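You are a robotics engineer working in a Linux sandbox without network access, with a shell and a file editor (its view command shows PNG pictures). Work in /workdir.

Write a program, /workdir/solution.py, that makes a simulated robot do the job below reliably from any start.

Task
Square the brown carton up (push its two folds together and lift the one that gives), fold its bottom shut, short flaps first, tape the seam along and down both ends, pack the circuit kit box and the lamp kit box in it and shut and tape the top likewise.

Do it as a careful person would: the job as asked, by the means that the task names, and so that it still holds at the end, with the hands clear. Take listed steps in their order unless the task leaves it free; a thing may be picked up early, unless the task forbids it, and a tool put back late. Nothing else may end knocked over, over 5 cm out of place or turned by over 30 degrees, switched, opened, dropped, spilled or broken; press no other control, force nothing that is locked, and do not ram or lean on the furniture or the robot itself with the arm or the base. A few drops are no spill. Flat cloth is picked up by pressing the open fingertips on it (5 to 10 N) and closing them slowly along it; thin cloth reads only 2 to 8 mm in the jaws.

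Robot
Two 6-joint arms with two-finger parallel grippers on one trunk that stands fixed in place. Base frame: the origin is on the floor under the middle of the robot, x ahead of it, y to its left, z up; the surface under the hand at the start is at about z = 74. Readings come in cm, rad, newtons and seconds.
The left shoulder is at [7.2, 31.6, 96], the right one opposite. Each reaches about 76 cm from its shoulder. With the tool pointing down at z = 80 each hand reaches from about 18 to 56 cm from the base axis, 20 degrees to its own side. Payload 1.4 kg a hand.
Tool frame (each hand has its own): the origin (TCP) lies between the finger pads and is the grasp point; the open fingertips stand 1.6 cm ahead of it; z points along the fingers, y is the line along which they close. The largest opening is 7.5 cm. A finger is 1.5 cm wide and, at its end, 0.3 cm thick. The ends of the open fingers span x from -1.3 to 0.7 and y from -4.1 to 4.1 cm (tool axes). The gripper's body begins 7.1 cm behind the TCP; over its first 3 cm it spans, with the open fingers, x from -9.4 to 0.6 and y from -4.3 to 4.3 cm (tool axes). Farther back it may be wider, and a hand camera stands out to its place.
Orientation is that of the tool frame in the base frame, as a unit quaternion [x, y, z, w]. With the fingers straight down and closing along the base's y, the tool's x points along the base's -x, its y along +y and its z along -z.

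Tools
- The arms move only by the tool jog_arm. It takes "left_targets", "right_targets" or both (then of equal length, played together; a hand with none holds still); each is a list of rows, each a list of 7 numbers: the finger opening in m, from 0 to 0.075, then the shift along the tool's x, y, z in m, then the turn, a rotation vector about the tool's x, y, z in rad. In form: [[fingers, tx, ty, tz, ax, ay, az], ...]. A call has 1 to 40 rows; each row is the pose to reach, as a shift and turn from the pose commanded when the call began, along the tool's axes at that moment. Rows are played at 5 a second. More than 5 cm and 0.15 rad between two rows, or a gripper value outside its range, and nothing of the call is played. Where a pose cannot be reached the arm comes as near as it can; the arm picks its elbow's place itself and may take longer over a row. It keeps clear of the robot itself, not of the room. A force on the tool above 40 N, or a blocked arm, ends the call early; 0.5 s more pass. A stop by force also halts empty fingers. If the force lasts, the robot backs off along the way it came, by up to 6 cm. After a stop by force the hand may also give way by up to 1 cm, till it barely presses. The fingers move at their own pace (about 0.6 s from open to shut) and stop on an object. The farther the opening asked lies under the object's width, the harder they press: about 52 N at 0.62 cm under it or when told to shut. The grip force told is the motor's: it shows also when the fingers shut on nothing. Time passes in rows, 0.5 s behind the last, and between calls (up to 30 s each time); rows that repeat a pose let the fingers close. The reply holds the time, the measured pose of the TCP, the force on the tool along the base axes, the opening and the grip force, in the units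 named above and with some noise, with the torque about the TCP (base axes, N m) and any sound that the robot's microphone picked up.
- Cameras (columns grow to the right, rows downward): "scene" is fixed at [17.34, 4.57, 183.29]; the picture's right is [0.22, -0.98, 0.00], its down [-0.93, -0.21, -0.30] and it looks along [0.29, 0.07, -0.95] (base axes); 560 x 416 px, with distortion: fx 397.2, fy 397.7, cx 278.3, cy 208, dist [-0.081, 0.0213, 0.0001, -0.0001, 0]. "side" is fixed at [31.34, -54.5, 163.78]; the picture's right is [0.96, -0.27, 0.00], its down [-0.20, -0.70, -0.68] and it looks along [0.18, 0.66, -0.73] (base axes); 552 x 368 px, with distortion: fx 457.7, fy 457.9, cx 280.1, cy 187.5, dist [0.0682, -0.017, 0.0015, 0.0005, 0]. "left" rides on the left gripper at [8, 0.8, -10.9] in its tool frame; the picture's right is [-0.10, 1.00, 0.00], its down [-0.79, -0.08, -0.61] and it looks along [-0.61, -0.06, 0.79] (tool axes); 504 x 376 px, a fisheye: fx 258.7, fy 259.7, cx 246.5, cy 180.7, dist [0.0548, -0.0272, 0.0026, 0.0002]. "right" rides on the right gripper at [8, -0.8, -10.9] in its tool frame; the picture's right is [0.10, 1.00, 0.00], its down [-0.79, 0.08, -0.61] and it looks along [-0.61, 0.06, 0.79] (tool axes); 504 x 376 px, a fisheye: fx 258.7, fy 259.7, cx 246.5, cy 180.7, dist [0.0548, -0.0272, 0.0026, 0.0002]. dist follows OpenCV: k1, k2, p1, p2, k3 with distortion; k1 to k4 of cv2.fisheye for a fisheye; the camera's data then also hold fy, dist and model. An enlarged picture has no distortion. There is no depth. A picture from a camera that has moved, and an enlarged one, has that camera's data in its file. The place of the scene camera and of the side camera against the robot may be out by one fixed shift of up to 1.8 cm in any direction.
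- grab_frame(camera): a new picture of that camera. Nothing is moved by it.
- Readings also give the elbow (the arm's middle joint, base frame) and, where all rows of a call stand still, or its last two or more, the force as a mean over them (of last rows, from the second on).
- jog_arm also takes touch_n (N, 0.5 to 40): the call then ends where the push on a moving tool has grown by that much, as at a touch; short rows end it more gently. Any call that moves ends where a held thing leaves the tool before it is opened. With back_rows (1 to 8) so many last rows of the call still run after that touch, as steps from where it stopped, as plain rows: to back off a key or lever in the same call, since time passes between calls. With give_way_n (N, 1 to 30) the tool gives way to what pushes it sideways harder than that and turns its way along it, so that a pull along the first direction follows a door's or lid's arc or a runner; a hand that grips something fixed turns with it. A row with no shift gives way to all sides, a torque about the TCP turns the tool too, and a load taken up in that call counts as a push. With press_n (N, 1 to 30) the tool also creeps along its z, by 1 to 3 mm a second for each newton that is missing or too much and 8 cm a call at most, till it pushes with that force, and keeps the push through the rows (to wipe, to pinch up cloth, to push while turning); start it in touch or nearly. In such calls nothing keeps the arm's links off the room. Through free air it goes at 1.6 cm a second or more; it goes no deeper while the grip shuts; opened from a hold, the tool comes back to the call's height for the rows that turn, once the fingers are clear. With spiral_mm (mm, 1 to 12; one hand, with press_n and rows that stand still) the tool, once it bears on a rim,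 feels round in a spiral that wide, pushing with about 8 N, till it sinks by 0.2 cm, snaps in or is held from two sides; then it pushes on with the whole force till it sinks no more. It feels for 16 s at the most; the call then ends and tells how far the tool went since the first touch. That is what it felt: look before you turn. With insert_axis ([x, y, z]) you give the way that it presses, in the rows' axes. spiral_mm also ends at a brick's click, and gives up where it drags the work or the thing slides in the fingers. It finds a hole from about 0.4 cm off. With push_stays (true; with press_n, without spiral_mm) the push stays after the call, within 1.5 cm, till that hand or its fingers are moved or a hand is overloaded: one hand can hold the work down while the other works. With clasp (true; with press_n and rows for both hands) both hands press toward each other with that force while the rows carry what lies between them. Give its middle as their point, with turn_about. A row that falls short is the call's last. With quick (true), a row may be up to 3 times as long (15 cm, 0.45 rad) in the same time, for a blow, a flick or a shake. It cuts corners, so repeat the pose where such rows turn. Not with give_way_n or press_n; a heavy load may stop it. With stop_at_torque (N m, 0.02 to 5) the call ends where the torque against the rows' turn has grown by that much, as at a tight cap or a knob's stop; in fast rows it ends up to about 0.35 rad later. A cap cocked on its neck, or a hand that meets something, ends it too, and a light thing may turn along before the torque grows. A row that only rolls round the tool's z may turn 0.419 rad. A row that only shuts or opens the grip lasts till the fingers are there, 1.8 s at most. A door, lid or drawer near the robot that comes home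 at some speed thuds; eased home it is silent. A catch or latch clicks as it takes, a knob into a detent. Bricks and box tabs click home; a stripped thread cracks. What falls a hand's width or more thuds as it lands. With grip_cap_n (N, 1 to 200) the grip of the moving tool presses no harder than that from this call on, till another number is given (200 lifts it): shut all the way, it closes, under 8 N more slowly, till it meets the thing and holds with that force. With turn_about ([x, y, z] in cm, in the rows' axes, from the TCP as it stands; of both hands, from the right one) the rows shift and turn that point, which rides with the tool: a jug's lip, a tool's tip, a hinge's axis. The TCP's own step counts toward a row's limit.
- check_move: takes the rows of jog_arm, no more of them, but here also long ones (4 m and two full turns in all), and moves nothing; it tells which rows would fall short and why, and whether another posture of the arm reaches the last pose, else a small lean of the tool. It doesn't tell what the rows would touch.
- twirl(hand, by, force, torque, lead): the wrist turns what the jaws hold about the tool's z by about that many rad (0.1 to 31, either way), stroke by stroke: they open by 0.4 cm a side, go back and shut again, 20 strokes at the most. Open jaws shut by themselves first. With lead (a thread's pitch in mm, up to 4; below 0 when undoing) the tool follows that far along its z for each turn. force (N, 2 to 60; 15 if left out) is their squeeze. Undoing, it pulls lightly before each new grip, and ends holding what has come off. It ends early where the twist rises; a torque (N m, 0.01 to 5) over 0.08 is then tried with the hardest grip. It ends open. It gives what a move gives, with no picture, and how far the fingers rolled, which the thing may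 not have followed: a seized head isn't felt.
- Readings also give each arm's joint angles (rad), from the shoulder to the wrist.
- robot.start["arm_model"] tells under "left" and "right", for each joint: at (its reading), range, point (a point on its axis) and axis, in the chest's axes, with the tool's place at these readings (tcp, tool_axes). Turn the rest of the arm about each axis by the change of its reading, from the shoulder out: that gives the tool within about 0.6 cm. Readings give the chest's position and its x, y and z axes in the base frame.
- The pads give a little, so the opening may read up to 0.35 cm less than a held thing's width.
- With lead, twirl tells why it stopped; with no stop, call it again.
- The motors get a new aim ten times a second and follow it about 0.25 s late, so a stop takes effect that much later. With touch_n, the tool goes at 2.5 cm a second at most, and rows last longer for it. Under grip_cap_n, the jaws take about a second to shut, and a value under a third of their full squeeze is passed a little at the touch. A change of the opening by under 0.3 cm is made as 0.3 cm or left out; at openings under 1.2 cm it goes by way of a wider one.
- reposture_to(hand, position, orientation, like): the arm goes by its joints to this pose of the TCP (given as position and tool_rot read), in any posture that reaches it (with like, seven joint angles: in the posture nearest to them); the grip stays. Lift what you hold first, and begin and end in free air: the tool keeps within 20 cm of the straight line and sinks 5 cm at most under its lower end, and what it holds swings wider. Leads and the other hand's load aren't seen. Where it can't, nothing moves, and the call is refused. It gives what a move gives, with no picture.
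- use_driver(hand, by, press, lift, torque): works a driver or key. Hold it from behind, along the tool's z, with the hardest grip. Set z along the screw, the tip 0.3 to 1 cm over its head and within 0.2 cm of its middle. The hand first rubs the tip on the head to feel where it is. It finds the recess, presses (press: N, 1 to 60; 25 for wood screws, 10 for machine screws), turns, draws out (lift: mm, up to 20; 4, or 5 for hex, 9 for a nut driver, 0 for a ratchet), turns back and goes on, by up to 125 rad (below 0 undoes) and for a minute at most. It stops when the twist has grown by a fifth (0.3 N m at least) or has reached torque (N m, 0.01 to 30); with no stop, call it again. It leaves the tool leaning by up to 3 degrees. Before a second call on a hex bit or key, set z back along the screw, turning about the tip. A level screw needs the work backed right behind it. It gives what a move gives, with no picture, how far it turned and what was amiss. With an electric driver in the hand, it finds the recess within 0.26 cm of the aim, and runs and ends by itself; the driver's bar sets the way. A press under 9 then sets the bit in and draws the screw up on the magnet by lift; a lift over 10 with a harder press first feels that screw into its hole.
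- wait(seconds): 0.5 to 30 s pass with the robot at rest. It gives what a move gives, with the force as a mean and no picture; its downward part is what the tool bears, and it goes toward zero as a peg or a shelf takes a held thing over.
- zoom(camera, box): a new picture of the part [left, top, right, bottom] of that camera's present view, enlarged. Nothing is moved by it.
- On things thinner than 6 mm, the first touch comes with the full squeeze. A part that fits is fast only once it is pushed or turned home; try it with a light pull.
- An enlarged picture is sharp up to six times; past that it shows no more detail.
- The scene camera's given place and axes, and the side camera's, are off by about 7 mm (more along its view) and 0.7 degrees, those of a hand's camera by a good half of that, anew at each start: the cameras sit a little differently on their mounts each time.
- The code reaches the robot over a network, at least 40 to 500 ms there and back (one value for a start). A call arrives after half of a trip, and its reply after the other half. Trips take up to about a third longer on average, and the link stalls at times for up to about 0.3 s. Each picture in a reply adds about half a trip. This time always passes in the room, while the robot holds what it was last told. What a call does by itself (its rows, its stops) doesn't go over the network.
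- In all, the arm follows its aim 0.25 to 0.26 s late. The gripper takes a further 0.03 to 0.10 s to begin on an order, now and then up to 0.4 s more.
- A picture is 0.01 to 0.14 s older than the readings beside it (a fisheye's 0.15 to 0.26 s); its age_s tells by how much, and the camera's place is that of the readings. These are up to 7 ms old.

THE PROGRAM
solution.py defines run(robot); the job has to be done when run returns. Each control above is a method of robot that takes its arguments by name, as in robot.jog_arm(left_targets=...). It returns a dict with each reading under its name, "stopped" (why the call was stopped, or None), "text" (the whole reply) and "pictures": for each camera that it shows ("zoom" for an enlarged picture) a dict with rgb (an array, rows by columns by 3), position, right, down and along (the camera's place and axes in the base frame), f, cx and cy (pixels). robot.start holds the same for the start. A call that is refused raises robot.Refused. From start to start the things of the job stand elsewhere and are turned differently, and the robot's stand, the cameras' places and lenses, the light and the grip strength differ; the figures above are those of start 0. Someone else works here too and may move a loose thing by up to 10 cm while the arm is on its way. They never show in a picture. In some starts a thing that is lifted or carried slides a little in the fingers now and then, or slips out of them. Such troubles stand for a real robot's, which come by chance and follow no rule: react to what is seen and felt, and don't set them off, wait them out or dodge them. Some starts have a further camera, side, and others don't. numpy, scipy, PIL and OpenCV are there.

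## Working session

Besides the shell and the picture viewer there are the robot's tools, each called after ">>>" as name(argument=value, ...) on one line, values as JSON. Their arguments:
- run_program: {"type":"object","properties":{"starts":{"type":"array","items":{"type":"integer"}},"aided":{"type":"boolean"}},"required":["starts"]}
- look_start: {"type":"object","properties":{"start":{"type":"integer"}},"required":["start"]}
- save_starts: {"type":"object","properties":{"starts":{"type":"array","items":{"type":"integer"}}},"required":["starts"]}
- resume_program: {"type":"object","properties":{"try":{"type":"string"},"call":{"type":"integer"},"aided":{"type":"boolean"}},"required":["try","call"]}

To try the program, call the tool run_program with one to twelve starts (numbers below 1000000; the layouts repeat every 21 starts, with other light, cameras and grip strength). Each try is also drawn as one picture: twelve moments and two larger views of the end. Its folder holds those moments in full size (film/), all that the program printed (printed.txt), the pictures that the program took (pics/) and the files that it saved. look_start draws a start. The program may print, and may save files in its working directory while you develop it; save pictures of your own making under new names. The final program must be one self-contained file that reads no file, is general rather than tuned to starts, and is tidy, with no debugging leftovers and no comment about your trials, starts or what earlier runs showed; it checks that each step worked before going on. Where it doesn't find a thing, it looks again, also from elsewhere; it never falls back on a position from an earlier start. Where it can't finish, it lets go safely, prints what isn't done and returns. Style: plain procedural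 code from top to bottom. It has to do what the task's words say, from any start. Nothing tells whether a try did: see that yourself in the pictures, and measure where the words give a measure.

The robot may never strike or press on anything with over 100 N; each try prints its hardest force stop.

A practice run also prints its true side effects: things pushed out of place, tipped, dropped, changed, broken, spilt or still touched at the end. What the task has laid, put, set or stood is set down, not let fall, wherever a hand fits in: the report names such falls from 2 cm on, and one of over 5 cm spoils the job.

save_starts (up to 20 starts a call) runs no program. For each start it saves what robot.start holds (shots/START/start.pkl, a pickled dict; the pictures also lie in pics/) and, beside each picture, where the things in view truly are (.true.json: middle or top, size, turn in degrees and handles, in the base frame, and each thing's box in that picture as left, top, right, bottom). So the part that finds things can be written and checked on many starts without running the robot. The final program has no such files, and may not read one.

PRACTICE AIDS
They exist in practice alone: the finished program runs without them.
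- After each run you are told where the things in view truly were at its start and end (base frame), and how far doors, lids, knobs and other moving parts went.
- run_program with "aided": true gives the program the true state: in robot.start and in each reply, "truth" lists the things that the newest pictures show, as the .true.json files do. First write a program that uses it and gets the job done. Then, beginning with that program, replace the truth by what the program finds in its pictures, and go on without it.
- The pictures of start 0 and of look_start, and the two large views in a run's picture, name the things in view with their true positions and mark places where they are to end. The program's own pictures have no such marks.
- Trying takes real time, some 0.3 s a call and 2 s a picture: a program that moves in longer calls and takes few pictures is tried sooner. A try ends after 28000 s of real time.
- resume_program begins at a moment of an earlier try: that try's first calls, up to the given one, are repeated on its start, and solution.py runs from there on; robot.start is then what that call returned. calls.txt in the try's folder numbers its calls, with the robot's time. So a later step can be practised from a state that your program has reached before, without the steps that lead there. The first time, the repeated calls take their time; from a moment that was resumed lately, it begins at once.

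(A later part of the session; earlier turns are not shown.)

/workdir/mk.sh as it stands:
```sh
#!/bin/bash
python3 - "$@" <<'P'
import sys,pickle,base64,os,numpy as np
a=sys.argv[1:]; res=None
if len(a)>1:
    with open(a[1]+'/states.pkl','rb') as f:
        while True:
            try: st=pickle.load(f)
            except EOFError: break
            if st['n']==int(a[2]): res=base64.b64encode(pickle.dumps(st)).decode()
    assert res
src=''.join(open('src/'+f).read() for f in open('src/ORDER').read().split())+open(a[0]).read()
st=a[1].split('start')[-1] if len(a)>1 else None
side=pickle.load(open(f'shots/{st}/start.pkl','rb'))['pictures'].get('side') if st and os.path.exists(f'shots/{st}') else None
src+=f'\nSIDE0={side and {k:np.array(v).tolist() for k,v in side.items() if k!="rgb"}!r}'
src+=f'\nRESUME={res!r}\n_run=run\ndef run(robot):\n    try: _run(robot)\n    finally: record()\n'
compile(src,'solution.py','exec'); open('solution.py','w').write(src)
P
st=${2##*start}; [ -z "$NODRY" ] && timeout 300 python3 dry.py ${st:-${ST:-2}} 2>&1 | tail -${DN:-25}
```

```bash
cd /workdir && cat src/dev.py src/kits.py src/square.py
```

```text
import time, pickle, builtins, os
np.set_printoptions(precision=2, suppress=True, linewidth=150)
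LOG = open("log.txt", "a"); DRY = bool(os.environ.get("DRY"))
def print(*a): builtins.print(*a, file=LOG, flush=True)
PICS = False; S = STATE; KEPT = ("ARM", "MOUNT", "TINT", "PLACE", "SHAPES")
def f1(v, n=1): return ",".join(f"{x:.{n}f}" for x in v)
def seen(r):
    if "truth" in r:
        S.setdefault("truth", {}).update({t["name"]: t for t in r["truth"]})
        if r.get("pictures"): S["seen"] = {t["name"] for t in r["truth"]}
_begin, _call, _play, _find, _calibrate, _look = begin, call, play, find, calibrate, look
def begin(robot):
    if RESUME:
        import base64
        st = pickle.loads(base64.b64decode(RESUME))
        for k in KEPT: globals()[k].update(st.pop(k))
        for k in list(PLACE):
            if k not in st["placed"]: del PLACE[k]
        S.update(st, robot=robot)
        if not DRY: note(robot.start)
    else: S.update(n=0); _begin(robot)
    seen(robot.start)
def record():
    with open("states.pkl", "ab") as f: pickle.dump({**{k: v for k, v in S.items() if k != "robot"}, **{k: globals()[k] for k in KEPT}, "placed": list(PLACE)}, f)
def call(name, **kw):
    record(); S["n"] += 1
    r = _call(name, **kw); seen(r)
    for h in HANDS:
        if h + "_ft_torque" in r: ARM[h]["torque"] = np.array(r[h + "_ft_torque"])
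    if r.get("heard") and "rip" not in str(r["heard"]): print(f"[{S['n']}] heard", r["heard"])
    if r.get("stopped") and "as was asked" not in r["stopped"]: print(f"[{S['n']}] STOP", r["stopped"][:150])
    return r
def play(path, options):
    for h, rows in path.items():
        m = min(margin(h, r["aim"]) for r in rows); c = min(clear(h, r["aim"], r["grip"], [b for n in PLACE if n not in ("carton", S.get("busy")) for b in boxes_of(n)]) for r in rows)
        if m < 1 or c < 0.3: print(f"!! [{S['n']}] {h} margin {m:.1f} clear {c:.1f}", np.degrees(reading_for(h, min((r["aim"] for r in rows), key=lambda T: margin(h, T)))[0]).round())
    n = len(next(iter(path.values())))
    g = min(hand_gap(a["sent"], b["sent"], a["grip"], b["grip"]) for a, b in zip(*(path.get(h, [ARM[h]] * n) for h in HANDS)))
    if g < 3.1: print(f"!! [{S['n']}] hands {g:.1f}")
    return _play(path, options)
def find(name, hands=HANDS):
    if DRY: return placed(*PLACE[name])
    n = S["n"]; old = PLACE.get(name); T = _find(name, hands)
    if S["n"] - n > 1 and old is not None: print(f"[{S['n']}] find {name} took {S['n'] - n} calls", f1(old), "->", f1(PLACE[name]))
    return T
_locate = locate
def locate(p, s, g): return np.array(g, float) if DRY else _locate(p, s, g)
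def look(*a, **k): return None if DRY else _look(*a, **k)
def calibrate():
    if DRY:
        L = pickle.load(open("/workdir/layouts.pkl", "rb"))[int(os.environ["DRY"]) % 21]; PLACE.update(L["places"]); S["room"] = L["room"]; park(*HANDS); return
    _calibrate(); print(f"[{S['n']}] calibrated", *(f1(np.degrees(ARM[h]["zero"])) for h in HANDS), *map(f1, PLACE.values()))
    if "brown carton back wall" in S.get("truth", {}):
        b = S["truth"]["brown carton back wall"]; y = np.degrees(np.arctan2(b["axis"][1], b["axis"][0])) + 90
        S["G"] = placed(*PLACE["carton"]) @ frame([7.5, 0, 0], rot("z", .55)) @ inv(placed(*b["centre"][:2], y))
def mine(p): return at(S.get("G", np.eye(4)), p)
def show(tag="", hands=HANDS):
    out = f"[{S['n']}] {tag} "
    for h in hands:
        h = {"l": "left", "r": "right"}.get(h, h); a = ARM[h]
        out += f"{h[0].upper()} {f1(a['pose'][:3,3])} e{f1(miss(h))}/{np.degrees(apart(a['pose'],a['aim'])[1]):.0f} F{f1(a['force'],0)} g{a['gap']:.1f} "
    print(out)
def parts(tag=""):
    T = S.get("truth", {})
    if "brown carton" not in T: return
    g = lambda n: f"{T['brown carton ' + n]['now']:.0f}" if 'brown carton ' + n in S.get("seen", T) else "-"
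    c = T["brown carton"]
    print(f"[{S['n']}] {tag}", f"c {f1(cframe()[0])} y{c['yaw']:.0f} t{c['tilt']}", "wall", g("right wall"), g("left wall"),
          *(e[0] + "(lrfb) " + " ".join(g(f"{s} {e} flap") for s in ("left", "right", "front", "back")) for e in ("bottom", "top")))
def cframe():
    a, b = S["truth"]["brown carton"], S["truth"]["brown carton back wall"]
    return mine((np.array(a["centre"]) + b["centre"]) / 2), a["yaw"]
def snap(tag="", P=None, rad=24):
    if DRY: return
    if PICS: look("scene", bounds("carton")[0][:3, 3] if P is None else P, rad)
    parts(tag)
def gun_true(W):
    g = S["truth"]["red tape gun"]; c, h = (at(inv(W), mine(p)) for p in (g["centre"], g["handles"][0]))
    d = h - c; l = np.degrees(np.arctan2(d[0], d[2])) - 9.8; G = gun_at(np.eye(4), 0, 0, l)
    r = c - at(G, [-14.15, 5.2, 0]); r[1] = c[1] - d[1] * 14.15 / 9.3
    m = inv(deck()) @ ARM["right"]["pose"] @ inv(STATE["grasp"])
    return f"roller true {f1(r)} l{l:.0f} read {f1(m[:3,3])} l{np.degrees(np.arctan2(-m[0,0],-m[2,0])):.0f}"
def glook(tag, cam=None, s=-11, rad=10):
    if DRY: return
    W = deck()
    if PICS: look("scene", at(W, [0, 0, 3]), 26)
    if "red tape gun" not in S.get("truth", {}): print(f"[{S['n']}] {tag} {f1(roller(W))}", S["heard"][S.get("told", 0):]); S["told"] = len(S["heard"]); return
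    if cam and PICS: look2(cam, at(W, [s, 0, -2]), rad)
    c, y = cframe(); V = placed(*c[:2], y, S["top"]); V = V if V[:3, 0] @ W[:3, 0] > 0 else V @ frame([0, 0, 0], rot("z", 180))
    print(f"[{S['n']}] {tag} {gun_true(V)} F{f1(ARM['right']['force'] @ W[:3, :3], 0)} dc{f1(at(inv(W), c)[:2])} z{c[2]:.1f} y{y:.0f}", S["heard"][S.get("told", 0):]); S["told"] = len(S["heard"])
def look2(cam, P, rad):
    if DRY: return
    w = SIDE0 or S["robot"].start.get("pictures", {}).get("side")
    if not w: return
    m = project({"eye": given_pose(w), "lens": lens(w)}, P); h = w["f"] * rad / np.linalg.norm(np.subtract(P, w["position"]))
    try: call("zoom", camera="side", box=[int(v) for v in np.clip(np.r_[m - h, m + h], 0, [552, 368] * 2)])
    except S["robot"].Refused: pass


# ---------------------------------------------------------------- kit boxes

KITS = ("circuit kit box", "lamp kit box")


def expect(condition, trouble):
    if not condition:
        raise Stuck(trouble)


def confirm(name, hand):
    """Look at a thing from a hand that hovers over it; tell whether it is still where it was."""
    place = locate([look(hand), look_at(name)], SHAPES[name], PLACE[name])
    print("  confirm", name, None if place is None else f1(place - PLACE[name], 2)) #D
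    if place is None or (np.abs(place - PLACE[name]) > [2, 2, 10]).any():
        return False
    PLACE[name] = place
    return True


def take(hand, name, grasp, opening, width):
    """Close a hand on a thing that lies on the table; tell whether it is held."""
    STATE.update(busy=name, width=width) #D
    travel(**{hand: (raised(hand, placed(*PLACE[name]) @ grasp, 7), opening)})
    if not confirm(name, hand):
        return False
    T = placed(*PLACE[name]) @ grasp
    move(**{hand: raised(hand, T, 5.5)}, step=1, hold=1, learn=[hand])
    stopped = move(**{hand: T}, step=0.8, hold=1, touch_n=22)
    if not stopped:
        settle(hand, rounds=1, within=0.3)
        move(**{hand: (T, 0)}, hold=4)
        show("gripped", [hand]) #D
        if abs(ARM[hand]["gap"] - width) < 0.6:
            ARM[hand]["held"] = (name, grasp, opening)
            return True
        move(**{hand: (T, opening)}, hold=3)
    move(**{hand: raised(hand, T, 7)}, step=1.5, fresh=True)
    return False


def let_go(hand, opening, rise=7):
    T = ARM[hand]["aim"]
    ARM[hand].update(load=(0.0, np.zeros(3)), held=None)
    move(**{hand: T})
    move(**{hand: (T, opening)}, hold=3)
    move(**{hand: raised(hand, T, rise)}, step=1.5, fresh=True)
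    STATE.update(busy=None, width=0) #D


def put_back(hand):
    """Set down what a hand holds where it was taken from."""
    name, grasp, opening = ARM[hand]["held"]
    P = placed(*PLACE[name]) @ grasp
    move(**{hand: swing(hand, ARM[hand]["aim"], raised(hand, P, 14)) + [frame(2.5 * UP) @ P]}, hold=1, fresh=True)
    settle(hand, rounds=2)
    move(**{hand: frame(-0.2 * UP) @ P}, step=0.5, hold=1)
    let_go(hand, opening, 12)


def kit_grasp(flip, pitch, along):
    return frame([0, 0, 0], rot("z", flip)) @ frame([along, 0, 3.9 + max(0, 38 - pitch) / 8], tool(0, pitch))


def kit_rim(T):
    return rim(T @ frame(3 * UP), 8, 2.4)


def kit_way(name, place, hand, grasp):
    """A kit box's straight way to a place, and the least height at which it and the hand pass over everything."""
    way = [placed(*(PLACE[name] + s * (place - PLACE[name]))) for s in np.linspace(0, 1, 9)]
    others = obstacles(name)
    for height in (2.5, 8.5, 20):
        over = [frame(height * UP) @ T for T in way]
        if min(distance(rim(T, 8, 2.4), others) for T in over) > 1.2 and min(clear(hand, T @ grasp, 5, others) for T in over[1:-1]) > 1:
            break
    return way, height


def relay(name, hand, unfit):
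    """The best grasp and new place by which one hand can set a kit box down elsewhere, and how good they are."""
    A, others = placed(*PLACE[name]), obstacles(name)
    grasps = [((90 - pitch) / 15 + abs(along) / 2, kit_grasp(flip, pitch, along))
              for flip in (0, 180) for pitch in (85, 70, 55, 45, 35, 28) for along in (0, -3, -5.5, -7)]
    grasp, easy = choose(grasps, lambda g, least: ease(hand, [A @ g, frame(3 * UP) @ A @ g], 7.5, others, least))
    if easy < 0:
        return -np.inf, hand, grasp, None

    def score(place, least):
        B, least = placed(*place), max(least, -150)
        fits = min(5 * room(kit_rim(B)), 4 * distance(kit_rim(B), others) - 4)
        if fits > max(least, 0):
            fits = min(fits, ease(hand, [B @ grasp], 7.5, others, max(least, 0)))
        if fits <= max(least, 0):
            return -np.inf
        fits -= unfit(place)
        return fits - (kit_way(name, place, hand, grasp)[1] / 5) ** 2 if fits > least else fits

    turned = place_of(A @ frame([0, 0, 0], grasp[:3, :3] @ TOOL0.T))[2]
    options = []
    for x, y in itertools.product(range(30, 72, 3), range(-60, 62, 3)):
        outward = np.degrees(np.arctan2(y - BASE[hand][1], x - BASE[hand][0]))
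        for turn in ((outward + off - turned + 180) % 360 - 180 for off in (0, -25, 25, -50, 50)):
            options.append((np.hypot(*(A[:2, 3] - [x, y])) / 8 + abs(turn) / 90, np.array([x, y, PLACE[name][2] + turn])))
    place, fits = choose(options, score)
    return fits + min(easy, 6), hand, grasp, place


def shift_kit(name, unfit):
    """Carry a kit box low over the table, to the place that unfit(place) finds least fault with."""
    find(name)
    fits, hand, grasp, place = max((relay(name, hand, unfit) for hand in HANDS), key=lambda plan: plan[0])
    expect(place is not None, f"the {name} cannot be moved")
    print("shift", name, hand, f1(PLACE[name]), "->", f1(place), "margin", round(fits), "h", kit_way(name, place, hand, grasp)[1], "p", round(np.degrees(np.arcsin(-grasp[2, 2])))) #D
    if take(hand, name, grasp, 7.3, 4.7):
        way, height = kit_way(name, place, hand, grasp)
        ARM[hand]["load"] = (2.0, inv(grasp)[:3, 3])
        move(**{hand: [raised(hand, T @ grasp, height) for T in way] + [raised(hand, way[-1] @ grasp, 1.2)]}, step=2, hold=1, fresh=True)
        show("carried", [hand]) #D
        move(**{hand: raised(hand, way[-1] @ grasp, -0.1)}, step=0.5, hold=1, learn=[hand])
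        let_go(hand, 7.3)
        PLACE[name] = place
    park(hand)


# ---------------------------------------------------------------- squaring up

OUTER_PAD = np.array([0.6, -3.75, 1.6])
SIGN = {"left": -1, "right": 1}


def on_sheet(C, hand, spot, height, press=0.0):
    """Shut fingertips on a spot of the flat carton, the hand on its side so that they do not slip."""
    point = at(C, [*spot[:2], height])
    heading = np.degrees(np.arctan2(*(point - BASE[hand])[1::-1]))
    return tip(point, tool(heading + spot[2], 48, 90 * SIGN[hand])), 0, -press * UP


def backstop(C, x, height, push=0.0):
    """The left fingertips by the left fold."""
    return C @ tip([x, -2, height], tool(35, 48, -90), (-0.9, 0, 1.6)), 0, push * C[:3, 0]


def cage(C, x, height, tilt, push=0.0, press=0.0):
    """The open right hand with one pad by the right fold and the other fingertip over the back wall."""
    return C @ tip([x, -2, height], rot("y", tilt) @ tool(90, 65), OUTER_PAD), 7.5, C[:3, :3] @ [-push, 0, -press], OUTER_PAD


def opened(C, angle, push=0.0, press=0.0):
    a = np.radians(angle)
    return cage(C, 3.2 + 15 * np.cos(a) + 0.3 * np.sin(a), 15 * np.sin(a) - 0.8, 15, push, press)


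def backstop_poses(C):
    return [backstop(C, x, h)[0] for x, h in ((-18, 0.4), (-21, 1.5), (-26, 9))]


def in_the_way(box, place):
    """By how much a box is too near the flat carton's way to a place, or the left hand there."""
    now, C = placed(*PLACE["carton"]), placed(*place)
    free = min(clear("left", T, 0, [box]) for T in backstop_poses(C))
    if sum(apart(now, C)) > 0.01:
        free = min([free] + [distance(rim(blend(now, C, s), 18.4, 12.7), [box]) + 1 for s in (0.5, 1)])
    return max(0, 1.5 - free)


def squaring_place():
    """Where the flat carton is best squared up: where it lies, unless a place nearby is much better."""
    now = PLACE["carton"]
    near = [name for name in KITS if min(np.linalg.norm(PLACE[name][:2] - BASE[hand][:2]) for hand in HANDS) < 62]
    fixed = obstacles("carton", *near)

    def score(place, least):
        C = placed(*place)
        fits = min(5 * room(rim(C @ frame([0, 3.5, 0]), 18.4, 9.2)) + 5, 5 * distance(rim(C, 18.4, 12.7), fixed) + 3)
        if fits > least:
            fits = min(fits, ease("left", backstop_poses(C), 0, fixed, least))
        if fits > least:
            fits = min(fits, ease("right", [cage(C, 20, 1, 10)[0], opened(C, 90)[0], opened(C, 135)[0]], 7.5, fixed, least))
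        for out in (0, 6):
            if fits > least:
                fits = min(fits, out + ease("right", [frame(-out * C[:3, 1]) @ C @ LYING @ FIRST_PINCH], 4, fixed, least - out))
        return fits - 1.5 * sum(in_the_way(bounds(name), place) > 0.5 for name in near if fits > least)

    options = [(3 + np.hypot(x - now[0], y - now[1]) / 8 + abs(yaw - now[2]) / 30, (x, y, yaw))
               for x in range(42, 59, 2) for y in range(-26, 12, 2) for yaw in range(-135, -65, 7)]
    place, fits = choose([(0, tuple(now))] + options, score)
    print("square at", f1(now), "->", f1(place), "margin", round(fits)) #D
    return np.array(place, float)


def make_room(place):
    """Set aside the kit boxes that are in the way of the carton and of the left hand."""
    for _ in range(6):
        names = [name for name in KITS if in_the_way(bounds(name), place) > 0.7]
        if not names:
            return
        name = max(names, key=lambda name: np.linalg.norm(PLACE[name][:2] - place[:2]))
        shift_kit(name, lambda spot: 8 * in_the_way(bounds(name, spot), place))
    raise Stuck("the kit boxes could not be set aside")


def drag(place):
    """Slide the flat carton to a place under the fingertips."""
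    A, B, others = placed(*PLACE["carton"]), placed(*place), obstacles("carton")
    way, easy = [blend(A, B, s) for s in (0, 0.5, 1)], {}
    for hand in HANDS:
        for spot in itertools.product((-14, -8, 0, 8, 14), (-9, -3, 3, 9), (0, -20, 20)):
            easy[hand, spot] = ease(hand, [on_sheet(T, hand, spot, 0.8)[0] for T in way], 0, others, 0)

    def score(spots, least):
        worst = min(easy[key] for key in zip(HANDS, spots))
        for T in way:
            if worst > least:
                worst = min(worst, 5 * hand_gap(*(on_sheet(T, *key, 0.8)[0] for key in zip(HANDS, spots))) - 18)
        return worst

    pairs = itertools.product(*([spot for h, spot in easy if h == hand] for hand in HANDS))
    spots, worst = choose([(60 / np.hypot(a[0] - b[0], a[1] - b[1]) + abs(a[2] + 1j * b[2]) / 20 + np.hypot(a[0] + b[0], a[1] + b[1]) / 20, (a, b))
                           for a, b in pairs if b[0] - a[0] > 7], score)
    print("drag", spots, "margin", round(worst)) #D

    def both(T, *how):
        return {hand: on_sheet(T, hand, spot, *how) for hand, spot in zip(HANDS, spots)}

    travel(**{hand: point[:2] for hand, point in both(A, 5).items()})
    if not unmoved():
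        return
    move(**both(A, 1.5), step=1, hold=1)
    move(**both(A, 0.8, 10), step=0.5, hold=2, learn=HANDS)
    for s in np.linspace(0, 1, 3 + int(np.dot(apart(A, B), [1, 15]) / 5))[1:]:
        move(**both(blend(A, B, s), 0.8, 10), step=1, hold=1, learn=HANDS)
    settle(*HANDS, rounds=2)
    move(**both(B, 6), step=1, fresh=True)
    PLACE["carton"] = place
    park(*HANDS)


def open_up(C, height):
    """Push the folds together, lift the right one, and press the walls on beyond upright so that they stay square."""
    def span():
        return np.linalg.norm(at(ARM["left"]["pose"], [-0.9, 0, 1.6]) - at(ARM["right"]["pose"], OUTER_PAD))

    def tell(tag): print(S["n"], tag, 'L', f1(at(inv(C)@ARM['left']['pose'],[-.9,0,1.6]),2), 'R', f1(at(inv(C)@ARM['right']['pose'],OUTER_PAD),2), 'd', round(span(),2), 'F', f1(ARM['left']['force']@C[:3,:3],0), f1(ARM['right']['force']@C[:3,:3],0)) #D
    move(left=backstop(C, -19.5, 0.7), right=cage(C, 19.5, 1.2, 10), step=1, hold=1)
    move(left=backstop(C, -18.8, 0.35), right=cage(C, 18.8, height, 10), step=0.5, hold=1, learn=HANDS)
    settle(*HANDS, within=0.08)
    tell("near") #D
    move(left=backstop(C, -18.4, 0.35, 6), right=cage(C, 18.4, height, 10, 6), step=0.3, hold=2)
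    tell("touch") #D
    move(left=backstop(C, -18.4, 0.35, 18), right=cage(C, 18.4, height, 10, 18), step=0.4, hold=2)
    tell("squeeze"); snap() #D
    move(left=backstop(C, -18.4, 0.35, 25), right=cage(C, 18.1, 3.5, 10, 25, 2), step=0.4, hold=2)
    tell("lift"); snap() #D
    move(left=backstop(C, -18.4, 0.35, 25), right=cage(C, 16.9, 7, 10, 25, 4), step=0.4, hold=2)
    tell("lift"); snap() #D
    for angle, push in ((45, 13), (62, 8), (78, 5)):
        move(left=backstop(C, -18.4, 0.35, push), right=[opened(C, a, push, 3) for a in (angle - 8, angle)], step=0.8, hold=1)
        tell(angle); snap() #D
    move(left=backstop(C, -18.4, 0.35, 4), right=opened(C, 88, 4, 16), step=0.6, hold=1)
    tell(88); snap() #D
    move(left=[backstop(C, -21, 1.5), backstop(C, -26, 9), raised("left", backstop(C, -26, 9)[0], 9)], right=opened(C, 92, 4, 16), fresh=True)
    tell("left"); snap() #D
    for angle in (112, 135):
        move(right=[opened(C, a, 4, 12) for a in (angle - 11, angle)], step=0.8, hold=2)
        tell(angle); snap() #D
    move(right=[frame(0.04 * (135 - a) * UP) @ opened(C, a)[0] for a in (125, 110, 95, 85)], step=0.6, fresh=True)
    move(right=shifted("right", 5 * UP + 3 * C[:3, 0]))
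    snap("end") #D


def tube(angle):
    """The opened carton lying on its front wall, with its end walls at an angle to it."""
    lean = 15.2 * np.array([np.cos(np.radians(angle)), 0, np.sin(np.radians(angle))])
    corners = np.array([[-11.1, 0, 0.1], [11.1, 0, 0.1], [11.1, 0, 0.1] + lean, [-11.1, 0, 0.1] + lean])
    depth = np.array([0, 12.6, 0])
    return {"card": np.array([[p - depth, q - depth, q + depth, p + depth] for p, q in zip(corners, np.roll(corners, 1, axis=0))])}


def tube_angle():
    """Look at the opened carton and tell the angle of its walls."""
    if DRY: return 86 #D
    picture = look("scene", placed(*PLACE["carton"], 7)[:3, 3], 27)
    values, doubt, share = fit([picture], lambda v: moved(tube(v[3]), v[:3]), [*PLACE["carton"], 90], [3, 3, 10, 30])
    print("tube", f1(values), f1(doubt, 2), round(share, 2)) #D
    if share < 0.5:
        return None
    PLACE["carton"], SHAPES["carton"] = values[:3], tube(values[3])
    return values[3]


LYING = frame([-7.45, 0, 7.65])
FLAP_PINCH = frame([4, -9.5, 7.65], tool(135, 0, -90))
FIRST_PINCH = frame([4, -9.5, 7.65], rot("x", -20) @ tool(135, 0, -90))
UPENDED = frame(12.55 * UP, rot("x", -90))


def stand_up():
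    """Take the lying carton by its uppermost bottom flap and stand it bottom up."""
    STATE["top"] = 17.8
    place, _ = folding_place(lambda place, least: ease("right", [placed(*place) @ UPENDED @ FLAP_PINCH @ frame([0, 0, back]) for back in (0, -5)], 3, [], least))
    C = placed(*PLACE["carton"], 7.65)
    P = C @ FIRST_PINCH
    back = frame(0.8 * UP - 6 * C[:3, 1]) @ P
    travel(right=(back, 4))
    move(right=P, step=1.5, hold=1, learn=HANDS)
    show("at flap", "r") #D
    move(right=[(frame(2 * UP) @ P, 1.5), (frame(6 * UP) @ P, 0)], step=0.8, hold=2)
    show("pinch", "r"); snap() #D
    A, B = ARM["right"]["aim"] @ inv(FLAP_PINCH), placed(*place) @ UPENDED
    move(right=[frame((4 * np.sin(np.pi * s) ** 0.5 + 1.5 * s) * UP) @ blend(A, B, s) @ FLAP_PINCH for s in np.linspace(0.05, 0.999, 12)], hold=1, fresh=True)
    settle("right", rounds=2)
    show("turned", "r"); snap() #D
    move(right=B @ FLAP_PINCH, step=0.5, hold=1)
    move(right=(B @ FLAP_PINCH, 3), hold=2)
    move(right=B @ FLAP_PINCH @ frame([0, 0, -9]))
    PLACE["carton"] = np.array(place, float)
    set_carton(17.8, 0, 0, 0)
```

```bash
cd /workdir && cat src/fold.py src/tape.py
```

```text
# ---------------------------------------------------------------- folding flaps
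# These poses are written in the frame W of the carton's upper face: x runs along the seam toward the right hand's end,
# y toward the long flap that is folded first. Flap angles count from upright.

def standing(top, short, first, second):
    """The standing carton with its upper flaps at these angles."""
    faces = list(block([-11.2, -7.7, 0], [11.2, 7.7, top]))
    for turn, angle, hinge, half in ((0, first, 7.6, 11), (180, second, 7.6, 11), (90, short, 11, 7.3), (270, short, 11, 7.3)):
        flap = frame(top * UP, rot("z", turn)) @ frame([0, hinge, 0], rot("x", angle))
        faces.append(at(flap, [[-half, 0, 0], [half, 0, 0], [half, 0, 7.4], [-half, 0, 7.4]]))
    return {"card": np.array(faces)}


def set_carton(top, *flaps):
    STATE["top"], SHAPES["carton"] = top, standing(top, *flaps)


def deck(place=None):
    return placed(*(PLACE["carton"] if place is None else place), STATE["top"])


def see_flaps(short, first, second):
    """Look at the standing carton, whose long flaps should be near these angles; gives their angles."""
    set_carton(STATE["top"], short, first, second)
    if DRY: return first, second #D
    picture = look("scene", deck()[:3, 3] - 3 * UP, 26)
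    values, doubt, share = fit([picture], lambda v: moved(standing(STATE["top"], short, *v[3:]), v[:3]), [*PLACE["carton"], first, second], [3, 3, 10, 10, 10])
    print("flaps", f1(values), f1(doubt, 2), round(share, 2)); parts() #D
    if share > 0.5 and (doubt[:3] < [0.3, 0.3, 1.5]).all():
        PLACE["carton"] = values[:3]
    else:
        find("carton")
    return values[3:]


def on_arc(angle, radius, off):
    """How far inward and up from a flap's hinge a point is that lies so far out along the flap and off its outer face."""
    a = np.radians(angle)
    return radius * np.sin(a) - off * np.cos(a), radius * np.cos(a) + off * np.sin(a)


def on_short(W, hand, angle):
    inward, up = on_arc(angle, 5.2, 0.4)
    R = tool(20, 46) if hand == "left" else tool(180, 60)
    return W @ tip([SIGN[hand] * (11 - inward), 0, up - 0.2], R, (0.3, 0, 1.6)), 0


def in_corner(W, s, h, roll, opening, off):
    """The right hand with one fingertip in the corner between the short flap and the first long flap, the other outside."""
    return W @ tip([s, 7.45 - off, h], rot("x", roll) @ tool(180, 60), (0.6, opening / 2 + 0.15, 1.6)), opening


def on_wall(W, out, h=-1.5):
    """The open left fingertips by the wall under the second long flap."""
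    return W @ tip([3, -7.7 - out, h], tool(90, 25), (-1.0, 0, 1.6)), 7


def astride(W, angle, press=None, side=0.0):
    """The right hand with one fingertip on the first long flap and the other outside its wall."""
    inward, up = on_arc(angle, 5.3, 0.3)
    spot, a = np.array([0.6, 3.15, 1.6]), np.radians(angle)
    force = np.array([0, -np.cos(a), -np.sin(a)]) * (max(0, angle - 25) / 8 if press is None else press) + [0, -side, 0]
    return W @ tip([3, 7.6 - inward, up + 0.2], rot("x", -18) @ tool(180, 55), spot), 5.9, W[:3, :3] @ force, spot


def poke(W, angle):
    """The left fingertips on the second long flap."""
    inward, up = on_arc(angle, 6 - angle / 150, 0.5)
    return W @ tip([3, inward - 7.6, up + 0.2], tool(109, 12 + 0.35 * max(angle, 0))), 0


def across(W, h, opening, press=0.0, s=3.5):
    """The left fingertips on both sides of the seam."""
    return W @ tip([s, 0, h], tool(165, 35), (0.6, 0, 1.6)), opening, -press * UP


def fold_short(farthest):
    """Fold both short flaps at once, and keep the left one down."""
    W = deck()
    travel(**{hand: (raised(hand, on_short(W, hand, -25)[0], 3), 0) for hand in HANDS})
    move(**{hand: on_short(W, hand, -20) for hand in HANDS}, hold=1, learn=HANDS)
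    for angles in ((0, 15, 30, 45), (60, 75, 90), np.linspace(100, farthest, 3)):
        move(**{hand: [on_short(W, hand, a) for a in angles] for hand in HANDS}, step=1, hold=1, learn=HANDS)
        show("short"); snap() #D
    move(left=[on_short(W, "left", a) for a in (100, 92)], right=[on_short(W, "right", 90), raised("right", on_short(W, "right", 70)[0], 7)], step=1.5)


def pinch_corner(W):
    """With the left short flap held down, press the right one down and tip the first long flap over both."""
    move(right=[in_corner(W, 9, 9, 30, 7.5, 1.3), in_corner(W, 7, 4, 30, 7.5, 1.3)], hold=1, fresh=True)
    move(right=in_corner(W, 6, -0.6, 30, 7.5, 1.3), step=1, hold=1, learn=["right"])
    show("down"); snap() #D
    move(right=[in_corner(W, 6, *way) for way in ((-0.6, 38, 5.5, 0.8), (-0.6, 46, 3.5, 0.5), (-0.4, 48, 2, 0.4), (-0.2, 48, 1.3, 0.4), (0, 48, 0, 0.3))], turn=0.04, hold=3)
    show("pinched"); snap() #D
    T = ARM["left"]["aim"] @ frame([0, 0, -8])
    move(left=[T] + swing("left", T, aside("left", raised("left", T, 4), 25), 4), fresh=True)


def swing_round(place):
    """Slide the carton, pinched at its corner, to a place, and let go of it there."""
    A, B = deck(), deck(place)
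    move(right=[in_corner(blend(A, B, s), 6, 0, 48, 0, 0.3) for s in np.linspace(0, 1, 7)[1:]], step=2, turn=0.08, hold=1)
    move(right=in_corner(B, 6, 0, 54, 0, 0.3), turn=0.04, hold=1, learn=["right"])
    settle("right", rounds=2)
    show("swung", "r"); snap() #D
    move(right=[in_corner(B, 6, *way) for way in ((0, 40, 0, 0.3), (0.2, 28, 0, 0.3), (0.3, 26, 3, 1.2), (5, 26, 3.5, 3.5), (9, 26, 3.5, 5.5))], step=1.5, turn=0.08)
    PLACE["carton"] = np.array(place, float)


def fold_long():
    """Fold the first long flap against the left hand, then the second against the right hand."""
    W = deck()
    travel(left=on_wall(W, 5, 0), right=(raised("right", astride(W, 0)[0], 5), 5.9))
    move(left=on_wall(W, 2), right=astride(W, 0), hold=1)
    move(left=on_wall(W, 0), right=astride(W, 15), step=1, hold=1, learn=HANDS)
    show("start"); snap() #D
    move(right=[astride(W, a) for a in (30, 45, 60, 75)] + [astride(W, 90, 12)], step=0.8, hold=1)
    show("A down"); snap() #D
    move(left=[on_wall(W, 3), poke(W, -25), poke(W, -10)], hold=1, fresh=True)
    for angle, side in ((10, 4), (25, 4), (40, 3), (55, 2), (70, 1), (88, 0)):
        move(left=poke(W, angle), right=astride(W, 90, 12, side), step=0.8, hold=1, learn=["left"])
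        settle("left", rounds=1, within=0.3)
        show(f"B{angle}") #D
    snap() #D
    move(left=[poke(W, a) for a in (70, 50, 30)] + [frame(5 * UP - 4 * W[:3, 1]) @ poke(W, 30)[0]],
         right=[astride(W, a, 0) for a in (70, 50, 30)] + [frame(5 * UP + 8 * W[:3, 1]) @ astride(W, 30)[0]], step=1.5, hold=1, fresh=True)


# ---------------------------------------------------------------- taping

GUN = "tape gun"
GUN_PLANE = frame(2.9 * UP)
GUN_WEIGHT = 4.4


def gun_grasp(pitch):
    return frame([-19, 3.6, 0], tool(0, pitch))


def gun_at(W, s, h, lean):
    """The gun with its roller at a place by the seam and its handle leaning toward the robot."""
    return W @ frame([s, 0, h], rot("y", lean) @ [[0, -1, 0], [0, 0, 1], [-1, 0, 0]])


def rolling(W, s, h, lean, along=0.0, up=0.0):
    return gun_at(W, s, h, lean) @ STATE["grasp"], None, W[:3, :3] @ [along, 0, up], inv(STATE["grasp"])[:3, 3]


def roller(W):
    return at(inv(W) @ ARM["right"]["pose"], inv(STATE["grasp"])[:3, 3])


def on_tape(W, h, press=0.0):
    """The left fingertips on the far half of the seam."""
    return W @ tip([-4, 0, h], tool(121, 42, -90)), 0, -press * UP


def gun_ease(W, pitch, least=-np.inf):
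    """How easily the right hand, holding the gun at that pitch, takes it up and follows the seam."""
    grasp, worst = gun_grasp(pitch), 12.0
    for s, h, lean, push in ((-13.4, -4.2, 17, 0), (13.4, 1.5, 52, 0), (12.5, -5, 50, -10), (-12.5, -4.2, 17, 11), (12.5, -2.5, 54, -10)):
        T = gun_at(W, s, h, lean) @ grasp
        worst = min(worst, margin("right", T))
        if worst > least and push:
            sent = chain("right", reading_for("right", T)[0] + lead("right", T, push * W[:3, 0], inv(grasp)[:3, 3]))[2]
            worst = min(worst, margin("right", sent) + 3, 5 * clear("right", sent, 2.2) - 12)
        if worst <= least:
            return worst
    return min(worst, ease("right", [placed(*PLACE[GUN], z) @ grasp for z in (2.9, 10)], 5, [], least) + 2)


def taping_place():
    """Where the carton is best shut and taped: the seam has to lie at the right reach and slant for the right arm."""
    others = obstacles("carton")

    def score(option, least):
        W = deck(option[:3])
        foot = placed(*option[:3], 2)
        worst = min(3 * room(rim(foot @ frame([-2, 0, 0]), 9.2, 5)), 4 * distance(rim(foot, 11.2, 7.7), others))
        if worst > least:
            worst = min(worst, gun_ease(W, option[3], least))
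        if worst > least:
            worst = min(worst, 2 + ease("left", [on_wall(W, 0)[0], poke(W, -25)[0], poke(W, 88)[0], across(W, 7, 7)[0], across(W, 0, 5)[0], on_tape(W, 4)[0]], 3, others, least - 2))
        if worst > least:
            worst = min(worst, ease("right", [in_corner(W, 6, 0, 54, 0, 0.3)[0], astride(W, 0)[0], astride(W, 90)[0]], 3, others, least))
        return worst

    options = []
    for reach, bearing, slant, pitch in itertools.product(range(38, 47), range(4, 54, 4), range(-32, -7, 4), range(36, 73, 6)):
        x, y, _ = BASE["right"] + rot("z", bearing)[:, 0] * reach
        options.append((abs(bearing - 30) / 16 + abs(reach - 41) / 4 + abs(slant + 20) / 16 + abs(pitch - 56) / 30, (x, y, bearing + slant - 180, pitch)))
    option, worst = choose(options, score)
    print("tape at", f1(option), "margin", round(worst, 1)) #D
    return np.array(option[:3])


def hold_shut():
    """Bring the left fingertips down on both long flaps and press them flat."""
    W = deck()
    travel(left=across(W, 8, 7.5)[:2])
    move(left=across(W, 6, 7.5), hold=1, learn=["left"])
    move(left=[across(W, 3.8, 7.5), across(W, 2.2, 5.6, 8), across(W, 0.2, 4.8, 14)], step=0.8, hold=2)
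    settle("left", rounds=1)
    show("held", "l") #D


def take_gun():
    for _ in range(4):
        find(GUN, ["right"])
        pitch, worst = choose([(abs(p - 56) / 20, p) for p in range(33, 76, 3)], lambda p, least: gun_ease(deck(), p, least))
        print("gun pitch", pitch, "margin", round(worst, 1)) #D
        STATE["grasp"] = gun_grasp(pitch)
        if take("right", GUN, GUN_PLANE @ STATE["grasp"], 5, 2.2):
            ARM["right"]["load"] = (GUN_WEIGHT, at(inv(STATE["grasp"]), [-11.5, 4.5, 0]))
            move(right=raised("right", ARM["right"]["aim"], 12), step=1.5, hold=1, fresh=True)
            return
    raise Stuck("the tape gun could not be taken up")


def roll_to(*way, learn=("right",)):
    return move(right=rolling(deck(), *way), step=0.5, turn=0.05, hold=1, learn=learn)


def track():
    """Follow the carton, which may slide a little under the hands."""
    place = locate([look_at("carton")], SHAPES["carton"], PLACE["carton"])
    print("  track", None if place is None else f1(place - PLACE["carton"])) #D
    if place is not None:
        PLACE["carton"] = place


def reach_past(*way):
    """Draw the roller on, against the pull of the tape, until it has come as far along the seam as it should."""
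    for _ in range(4):
        roll_to(*way)
        track()
        if roller(deck())[0] > way[0] - 0.5:
            break


def stick(s, h, lean, up):
    """Press the roller on a wall, harder and harder, until the tape is heard to take; gives the push that did it."""
    heard = len(STATE["heard"])
    for push in -np.sign(s) * np.array([4, 7, 9, 11, 13]):
        roll_to(s, h, lean, push, up)
        glook(f"press {push}") #D
        if "rip" in STATE["heard"][heard:]:
            break
    return np.sign(push) * np.clip(abs(push) + 2, 10, 13)


def tape():
    """Lay one strip up the far wall, along the seam and down the near wall, and cut it."""
    W = deck()
    R = W[:3, :3]
    above = rolling(W, -14.5, 3, 30)[0]
    beside = aside("right", above, -18)
    move(right=swing("right", ARM["right"]["aim"], beside) + swing("right", beside, above, 3) + [rolling(W, -14.5, -2, 22)], hold=1)
    move(left=(ARM["left"]["aim"], None, -33 * UP), right=rolling(W, -13.6, -4, 17), step=0.5, hold=1, learn=["right"])
    settle("right", rounds=2, within=0.3)
    glook("ready"); show("", "l") #D
    push = stick(-12.4, -4, 17, 0)
    for h, lean in ((-2.8, 18), (-1.4, 20), (0, 23)):
        roll_to(-12.4, h, lean, push, 2, learn=())
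        glook("up") #D
    track()
    roll_to(-12.4, 3, 25, learn=())
    glook("high") #D
    reach_past(-10.2, 2.6, 27)
    glook("over") #D
    roll_to(-9.8, 1.2, 28, 0, -10, learn=())
    glook("land") #D
    roll_to(-8, 1.2, 28, 0, -10)
    glook("press", "side") #D
    move(left=[shifted("left", R @ [2, -2, 3]), shifted("left", R @ [3, -14, 8])], fresh=True)
    move(left=swing("left", ARM["left"]["aim"], frame(R @ [3, -16, 8]) @ on_tape(deck(), 0)[0], 3))
    for s, lean in ((-3, 36), (2, 42), (7, 45)):
        track()
        roll_to(s, 1.2, lean, 0, -10)
        glook("top") #D
    track()
    move(left=[on_tape(deck(), 4), on_tape(deck(), 1)], hold=1)
    move(left=on_tape(deck(), 0, 24), step=0.6, hold=1, learn=["left"])
    glook("held"); show("", "l") #D
    roll_to(10.3, 1.2, 48, 0, -8)
    glook("edge") #D
    reach_past(13.2, 1.2, 52)
    glook("corner") #D
    roll_to(13, -1, 54)
    roll_to(12.9, -2.5, 54)
    glook("corner") #D
    push = stick(12.4, -2.5, 54, -1)
    for h, lean in ((-3.8, 53), (-5, 50)):
        roll_to(12.4, h, lean, push, -2)
        glook("down") #D
    heard = len(STATE["heard"])
    for lean in (45, 40, 35, 30):
        roll_to(12.4, -5, lean, -8)
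        glook("tilt") #D
        if "snap" in STATE["heard"][heard:]:
            break
    W = deck()
    above = rolling(W, 12, 5, 46)[0]
    move(right=[rolling(W, 14, -4, 42), rolling(W, 13.5, 2, 46), above], step=1, fresh=True)
    move(right=swing("right", above, aside("right", above, -25), 3))
    move(left=[shifted("left", 4 * UP), shifted("left", R @ [0, -14, 8])], fresh=True)


def tape_seen(picture, line):
    """For each point of a line in the seam's plane, whether it is more orange there than the card to either side."""
    if DRY: return [1] #D
    def blue(offsets):
        points = at(deck(), [[(s, y, h) for y in offsets] for s, h in line])
        return cv2.remap(picture["chroma"][..., 1], project(picture, points).astype(np.float32), None, cv2.INTER_LINEAR)

    more = np.median(blue([-6, -5, -4.5, 4.5, 5, 6]), axis=1)[:, None] - blue([-0.9, -0.7, -0.5, 0.5, 0.7, 0.9])
    more = np.median(more.reshape(-1, 2, 3), axis=2).min(1)
    print("  tape", f1(more, 2)) #D
    return more > 0.18


def well_taped():
    """Look at the seam, and with the left hand at both end walls; tell whether the tape runs all along and down them."""
    park(*HANDS)
    see_flaps(90, 90, 90)
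    seen = [tape_seen(look_at("carton"), [(s, 0) for s in np.linspace(-10, 10, 11)])]
    for end, view in ((-1, frame([-16, -7, 4], tool(80, 20, 60))), (1, frame([16, -7, 3], tool(140, 40, -60)))):
        travel(left=(raised("left", deck() @ view, 1), 0))
        seen.append(tape_seen(look("left"), [(11.2 * end, h) for h in (-1, -1.7, -2.4, -3.1, -3.8)]))
    park("left")
    return all(np.mean(part) > 0.79 for part in seen)
```

```bash
cd /workdir && cat src/pack.py src/steps.py
```

```text
# ---------------------------------------------------------------- moving the standing carton

def clasp(W, s, height, roll, out=0.0, force=0.0):
    """Both hands' fingertips on the long walls: at a small roll they hold the carton fast, at a large one it can swing."""
    return {hand: (W @ tip([s, k * (7.7 + out), height], tool(-125 * k, 30, roll * k)), 0, force * (0.07 * UP - k * W[:3, 1])) for hand, k in SIGN.items()}


def together(*stations):
    return {hand: [station[hand] for station in stations] for hand in HANDS}


def close_in(*spot):
    travel(**{hand: way[:2] for hand, way in clasp(*spot, 4).items()})
    move(**clasp(*spot, 1), hold=1, learn=HANDS)
    settle(*HANDS, rounds=1, within=0.3)
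    move(**together(clasp(*spot), clasp(*spot, 0, 12)), step=0.6, hold=2)


def back_out(*spot):
    move(**together(clasp(*spot), clasp(*spot, 3)), step=0.6)
    move(**{hand: raised(hand, way[0], 6) for hand, way in clasp(*spot, 7).items()}, fresh=True)


def turn_over():
    """Lift the carton between two fingertips under its middle, so that it swings over, and lay it on its bottom."""
    W = placed(*PLACE["carton"])
    close_in(W, -2.2, 9.6, 62)
    for s, height in ((-1.5, 12), (-1.5, 15), (-3, 18.5), (-11, 18.5), (-7, 15.5), (-3.5, 13), (-1, 10.5), (0, 8.8)):
        move(**clasp(W, s, height, 62, 0, 12), step=0.6, hold=1)
        if S.get("truth") and not DRY: b = S["truth"]["brown carton back wall"]; print(S["n"], "turn", f1(at(inv(W), cframe()[0])), f1(b["axis"], 2), *(f1(at(inv(W) @ ARM[h]["pose"], [-.3, 0, 1.6])) for h in HANDS)) #D
    move(**clasp(W, 0, 8.4, 62, 0, 12), step=0.6)
    back_out(W, 0, 8.4, 62)
    set_carton(10.7, 0, 0, 0)


def on_flap(W, side, pitch, h=3.5):
    """The right hand astride an upright long flap."""
    return W @ tip([4, 7.55 * side, h], tool(180, pitch))


def slide(place):
    """Pinch an upright long flap and slide the carton to a place."""
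    A, B = deck(), deck(place)
    if sum(apart(A, B)) < 0.1:
        return
    grips = [(abs(pitch - 60) / 15, (side, pitch)) for side in (-1, 1) for pitch in (45, 60, 75)]
    grip, easy = choose(grips, lambda g, least: ease("right", [on_flap(W, *g, h) for W in (A, B) for h in (3.5, 9)], 4, [], least))
    print("slide", grip, "margin", round(easy)) #D
    travel(right=(on_flap(A, *grip, 10), 4.5))
    move(right=on_flap(A, *grip), step=1.5, hold=1, learn=["right"])
    move(right=(on_flap(A, *grip), 0), hold=3)
    move(right=[on_flap(blend(A, B, s), *grip, 3.8) for s in np.linspace(0, 1, 7)[1:]], step=2, turn=0.08, hold=1)
    settle("right", rounds=2)
    move(right=[on_flap(B, *grip), (on_flap(B, *grip), 3)], hold=2)
    move(right=on_flap(B, *grip, 10), step=1.5)
    PLACE["carton"] = np.array(place, float)
    park("right")


# ---------------------------------------------------------------- packing

PITCHES = (88, 78, 68)


def in_carton(C, hand, pitch, across, height, tilt=0.0):
    """A hand that reaches into the open carton with its whole length inside the flaps."""
    k = SIGN[hand]
    return C @ frame([-k * (0.45 + 0.16 * (90 - pitch)), across, height + 4.3], rot("x", tilt) @ tool(90 + 90 * k, pitch))


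def way_in(C, hand, pitch, side):
    """From over the flaps down to the floor of the carton, on one side of it."""
    lower = ((0.5, 12, 10), (0.5, 7, 3), (1.5, 3, 5), (3.6, 0.6, 10)) if side > 0 else ((-1, 12, 5), (-2.6, 8, -4), (-2.8, 4, -7), (-2.8, 0.5, -7))
    return [in_carton(C, hand, pitch, *way) for way in ((2, 19.7, 24), *lower)]


def packing_ease(C, hand, pitch, least=-np.inf):
    return ease(hand, [way_in(C, hand, pitch, side)[i] for i, side in ((0, 1), (1, -1), (2, -1))], 5, [], least)


def packing_grasp(name, place, hands, least=-np.inf):
    """The best hand, pitch and grasp for taking a box from a place into the carton, and its ease."""
    A, others = placed(*place), obstacles(name)

    def grasp(pitch, flip):
        return kit_grasp(flip, pitch, 0.16 * (90 - pitch) - 0.5)

    def score(option, worst):
        hand, pitch, flip = option
        return min(hands[hand, pitch], ease(hand, [frame(z * UP) @ A @ grasp(pitch, flip) for z in (0, 5)], 7.5, others, max(worst, least)))

    (hand, pitch, flip), easy = choose([((90 - pitch) / 20, (hand, pitch, flip)) for hand, pitch in hands for flip in (0, 180)], score)
    return hand, pitch, grasp(pitch, flip), easy


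def seen_inside(name):
    """The points at the height of a packed box's top, in the carton's frame, where that box's colour is seen."""
    if DRY: return np.zeros((300, 2)) #D
    grid = np.mgrid[-11:11:0.5, -7.5:7.5:0.5, 6.9:7].transpose(1, 2, 3, 0)[:, :, 0]
    colour, = SHAPES[name]
    found = grid[sample(look_at("carton"), colour, at(placed(*PLACE["carton"]), grid)) > 0.3][:, :2]
    print("  inside", name, len(found), f1(np.percentile(found, [3, 97], axis=0).T.ravel()) if len(found) else "") #D
    return found


def put_in(name, hand, pitch, grasp, side):
    """Carry a box that is held over the flaps and set it down in the carton."""
    ARM[hand]["load"] = (2.0, inv(grasp)[:3, 3])
    way = way_in(placed(*PLACE["carton"]), hand, pitch, side)
    high = raised(hand, ARM[hand]["aim"], 20)
    move(**{hand: [raised(hand, ARM[hand]["aim"], 8), high] + swing(hand, high, frame(UP) @ way[0], 6)}, step=2.5, turn=0.09, hold=1, fresh=True)
    move(**{hand: way[0]}, hold=1, learn=[hand])
    show("over", [hand]); snap() #D
    for T in way[1:]:
        move(**{hand: T}, step=1, turn=0.05, hold=1, learn=[hand])
        show("in", [hand]); snap() #D
    move(**{hand: frame(-0.5 * UP) @ way[-1]}, step=0.5, hold=1, learn=[hand])
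    ARM[hand].update(load=(0.0, np.zeros(3)), held=None)
    STATE.update(busy=None, width=0) #D
    move(**{hand: (ARM[hand]["aim"], 6.2)}, hold=3)
    show("let go", [hand]); snap() #D
    move(**{hand: [way[-1] @ frame([0, 0, -5]), (way[1], 3), (raised(hand, way[0], 0), 0)]}, step=1.5, fresh=True)
    park(hand)


def pack():
    for _ in range(12):
        left = [name for name in KITS if name not in STATE["packed"]]
        if not left:
            return
        see_flaps(0, 0, 0)
        C = placed(*PLACE["carton"])
        hands = {(hand, pitch): packing_ease(C, hand, pitch) for hand in HANDS for pitch in PITCHES}
        hands = {key: easy for key, easy in hands.items() if easy > min(3, max(hands.values()) - 1)}
        for name in left:
            find(name)
        name = max(left, key=lambda name: packing_grasp(name, PLACE[name], hands)[3])
        hand, pitch, grasp, easy = packing_grasp(name, PLACE[name], hands)
        print("pack", name, hand, pitch, "margin", round(easy), [(h[0], p, round(e)) for (h, p), e in hands.items()]) #D
        if easy < min(2, max(hands.values()) - 1):
            shift_kit(name, lambda spot: max(0, min(8, max(hands.values())) - packing_grasp(name, spot, hands)[3]))
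        elif take(hand, name, grasp, 7.3, 4.7):
            put_in(name, hand, pitch, grasp, -1 if STATE["packed"] else 1)
            see_flaps(0, 0, 0)
            if len(seen_inside(name)) > 100:
                STATE["packed"].append(name)
                del PLACE[name]
    raise Stuck("the kit boxes could not be packed")


def standing_room(place, others):
    """How well the standing carton fits on the table at a place."""
    foot = rim(placed(*place, 2), 11.2, 7.7)
    return min(2 * room(foot) + 10, 4 * distance(foot, others))


def folding_place(also=lambda place, least: 12):
    """Where the standing carton is best placed for its short flaps and for what else is to be done there, and how good that is."""
    others, now = obstacles("carton"), PLACE["carton"]

    def score(place, least):
        W, worst = deck(place), standing_room(place, others)
        for hand in HANDS:
            if worst > least:
                worst = min(worst, ease(hand, [on_short(W, hand, a)[0] for a in (-25, 90, 120)], 0, others, least))
        if worst > least:
            worst = min(worst, ease("right", [in_corner(W, 9, 9, 30, 7.5, 1.3)[0], in_corner(W, 6, 0, 48, 0, 0.3)[0]], 5, others, least))
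        return min(worst, also(place, least)) if worst > least else worst

    options = [(4 + np.hypot(x - now[0], y - now[1]) / 10 + abs(yaw + 95) / 15, (x, y, yaw))
               for x in range(38, 53) for y in range(-22, 13, 2) for yaw in range(-125, -64, 10)]
    place, worst = choose([(0, tuple(now))] + options, score)
    print("fold at", f1(place), "margin", round(worst, 1)) #D
    return np.array(place, float), worst


def packing_place():
    """A place where the left hand can pack; failing that, one for the right hand that leaves room to hand boxes over."""
    place, worst = folding_place(lambda place, least: packing_ease(placed(*place), "left", 78, least))
    if worst > 3:
        return place
    others = obstacles("carton")
    options = [(abs(y + 34) / 2 + abs(x - 44) / 4 + abs(yaw + 180) / 20, (x, y, yaw))
               for x in range(38, 53, 2) for y in range(-40, -10, 2) for yaw in range(-200, -149, 10)]
    return np.array(choose(options, lambda place, least: min(standing_room(place, others), packing_ease(placed(*place), "right", 78, least)))[0], float)


# ---------------------------------------------------------------- the job

def unmoved():
    """Look whether the carton is still where it was."""
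    before = PLACE["carton"]
    find("carton")
    return (np.abs(PLACE["carton"] - before) < [1, 1, 4]).all()


def square_up():
    flat = SHAPES["carton"]
    for height in (0.9, 0.9, 0.7, 1.1, 0.8, 1.0):
        SHAPES["carton"] = flat
        find("carton")
        place = squaring_place()
        make_room(place)
        if not unmoved():
            continue
        if np.abs(place - PLACE["carton"]).max() > 1:
            drag(place)
            find("carton")
        C = placed(*PLACE["carton"])
        travel(left=backstop(C, -20, 3)[:2], right=cage(C, 20, 4, 10)[:2])
        if not unmoved():
            continue
        C = placed(*PLACE["carton"])
        open_up(C, height)
        PLACE["carton"], SHAPES["carton"] = place_of(C @ LYING), tube(90)
        park("right")
        angle = tube_angle()
        if angle is not None and abs(angle - 90) < 20:
            return
        PLACE["carton"] = place_of(C)
    raise Stuck("the carton did not open")


def fold_shut(farthest):
    see_flaps(0, 0, 0)
    fold_short(farthest)
    pinch_corner(deck())
    swing_round(taping_place() - [0, 0.5, 2])
    see_flaps(70, 27, 0)
    fold_long()
    expect(min(see_flaps(70, 46, 46)) > 25, "the long flaps did not fold")


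def tape_shut():
    for _ in range(3):
        hold_shut()
        see_flaps(90, 90, 90)
        take_gun()
        tape()
        put_back("right")
        if well_taped():
            return
    raise Stuck("the tape does not run all along the seam and down both ends")


def fill():
    turn_over()
    see_flaps(0, 0, 0)
    park("left")
    slide(packing_place())
    pack()
    slide(folding_place()[0])


def stand_clear():
    """Set down whatever is held, let go of the carton and take the hands away."""
    for hand, arm in ARM.items():
        if arm.get("held"):
            move(**{hand: raised(hand, arm["aim"], 10)}, step=1, fresh=True)
            put_back(hand)
        elif arm["grip"] < 2:
            move(**{hand: (arm["aim"], 2)}, hold=2)
    park(*HANDS)


def run(robot):
    steps = [("find the things", calibrate), ("square the carton up", square_up), ("stand it bottom up", stand_up),
             ("fold the bottom shut", lambda: fold_shut(135)), ("tape the bottom", tape_shut), ("pack the kit boxes", fill),
             ("fold the top shut", lambda: fold_shut(118)), ("tape the top", tape_shut)]
    begin(robot)
    steps = steps[S.get("step", 0):] #D
    try:
        while steps:
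            S["step"] = 8 - len(steps); print(f"==== [{S['n']}] {steps[0][0]}") #D
            steps[0][1]()
            steps.pop(0)
    except (Stuck, robot.Refused) as trouble:
        print(f"Stopped: {trouble}. Not done: {', '.join(name for name, _ in steps)}.")
        builtins.print(f"Stopped: {trouble}. Not done: {', '.join(name for name, _ in steps)}.") #D
        stand_clear()
```

```bash
cd /workdir && NODRY=1 ./mk.sh none.py; cat none.py; tail -8 solution.py
```

```text
        stand_clear()

SIDE0=None
RESUME=None
_run=run
def run(robot):
    try: _run(robot)
    finally: record()
```

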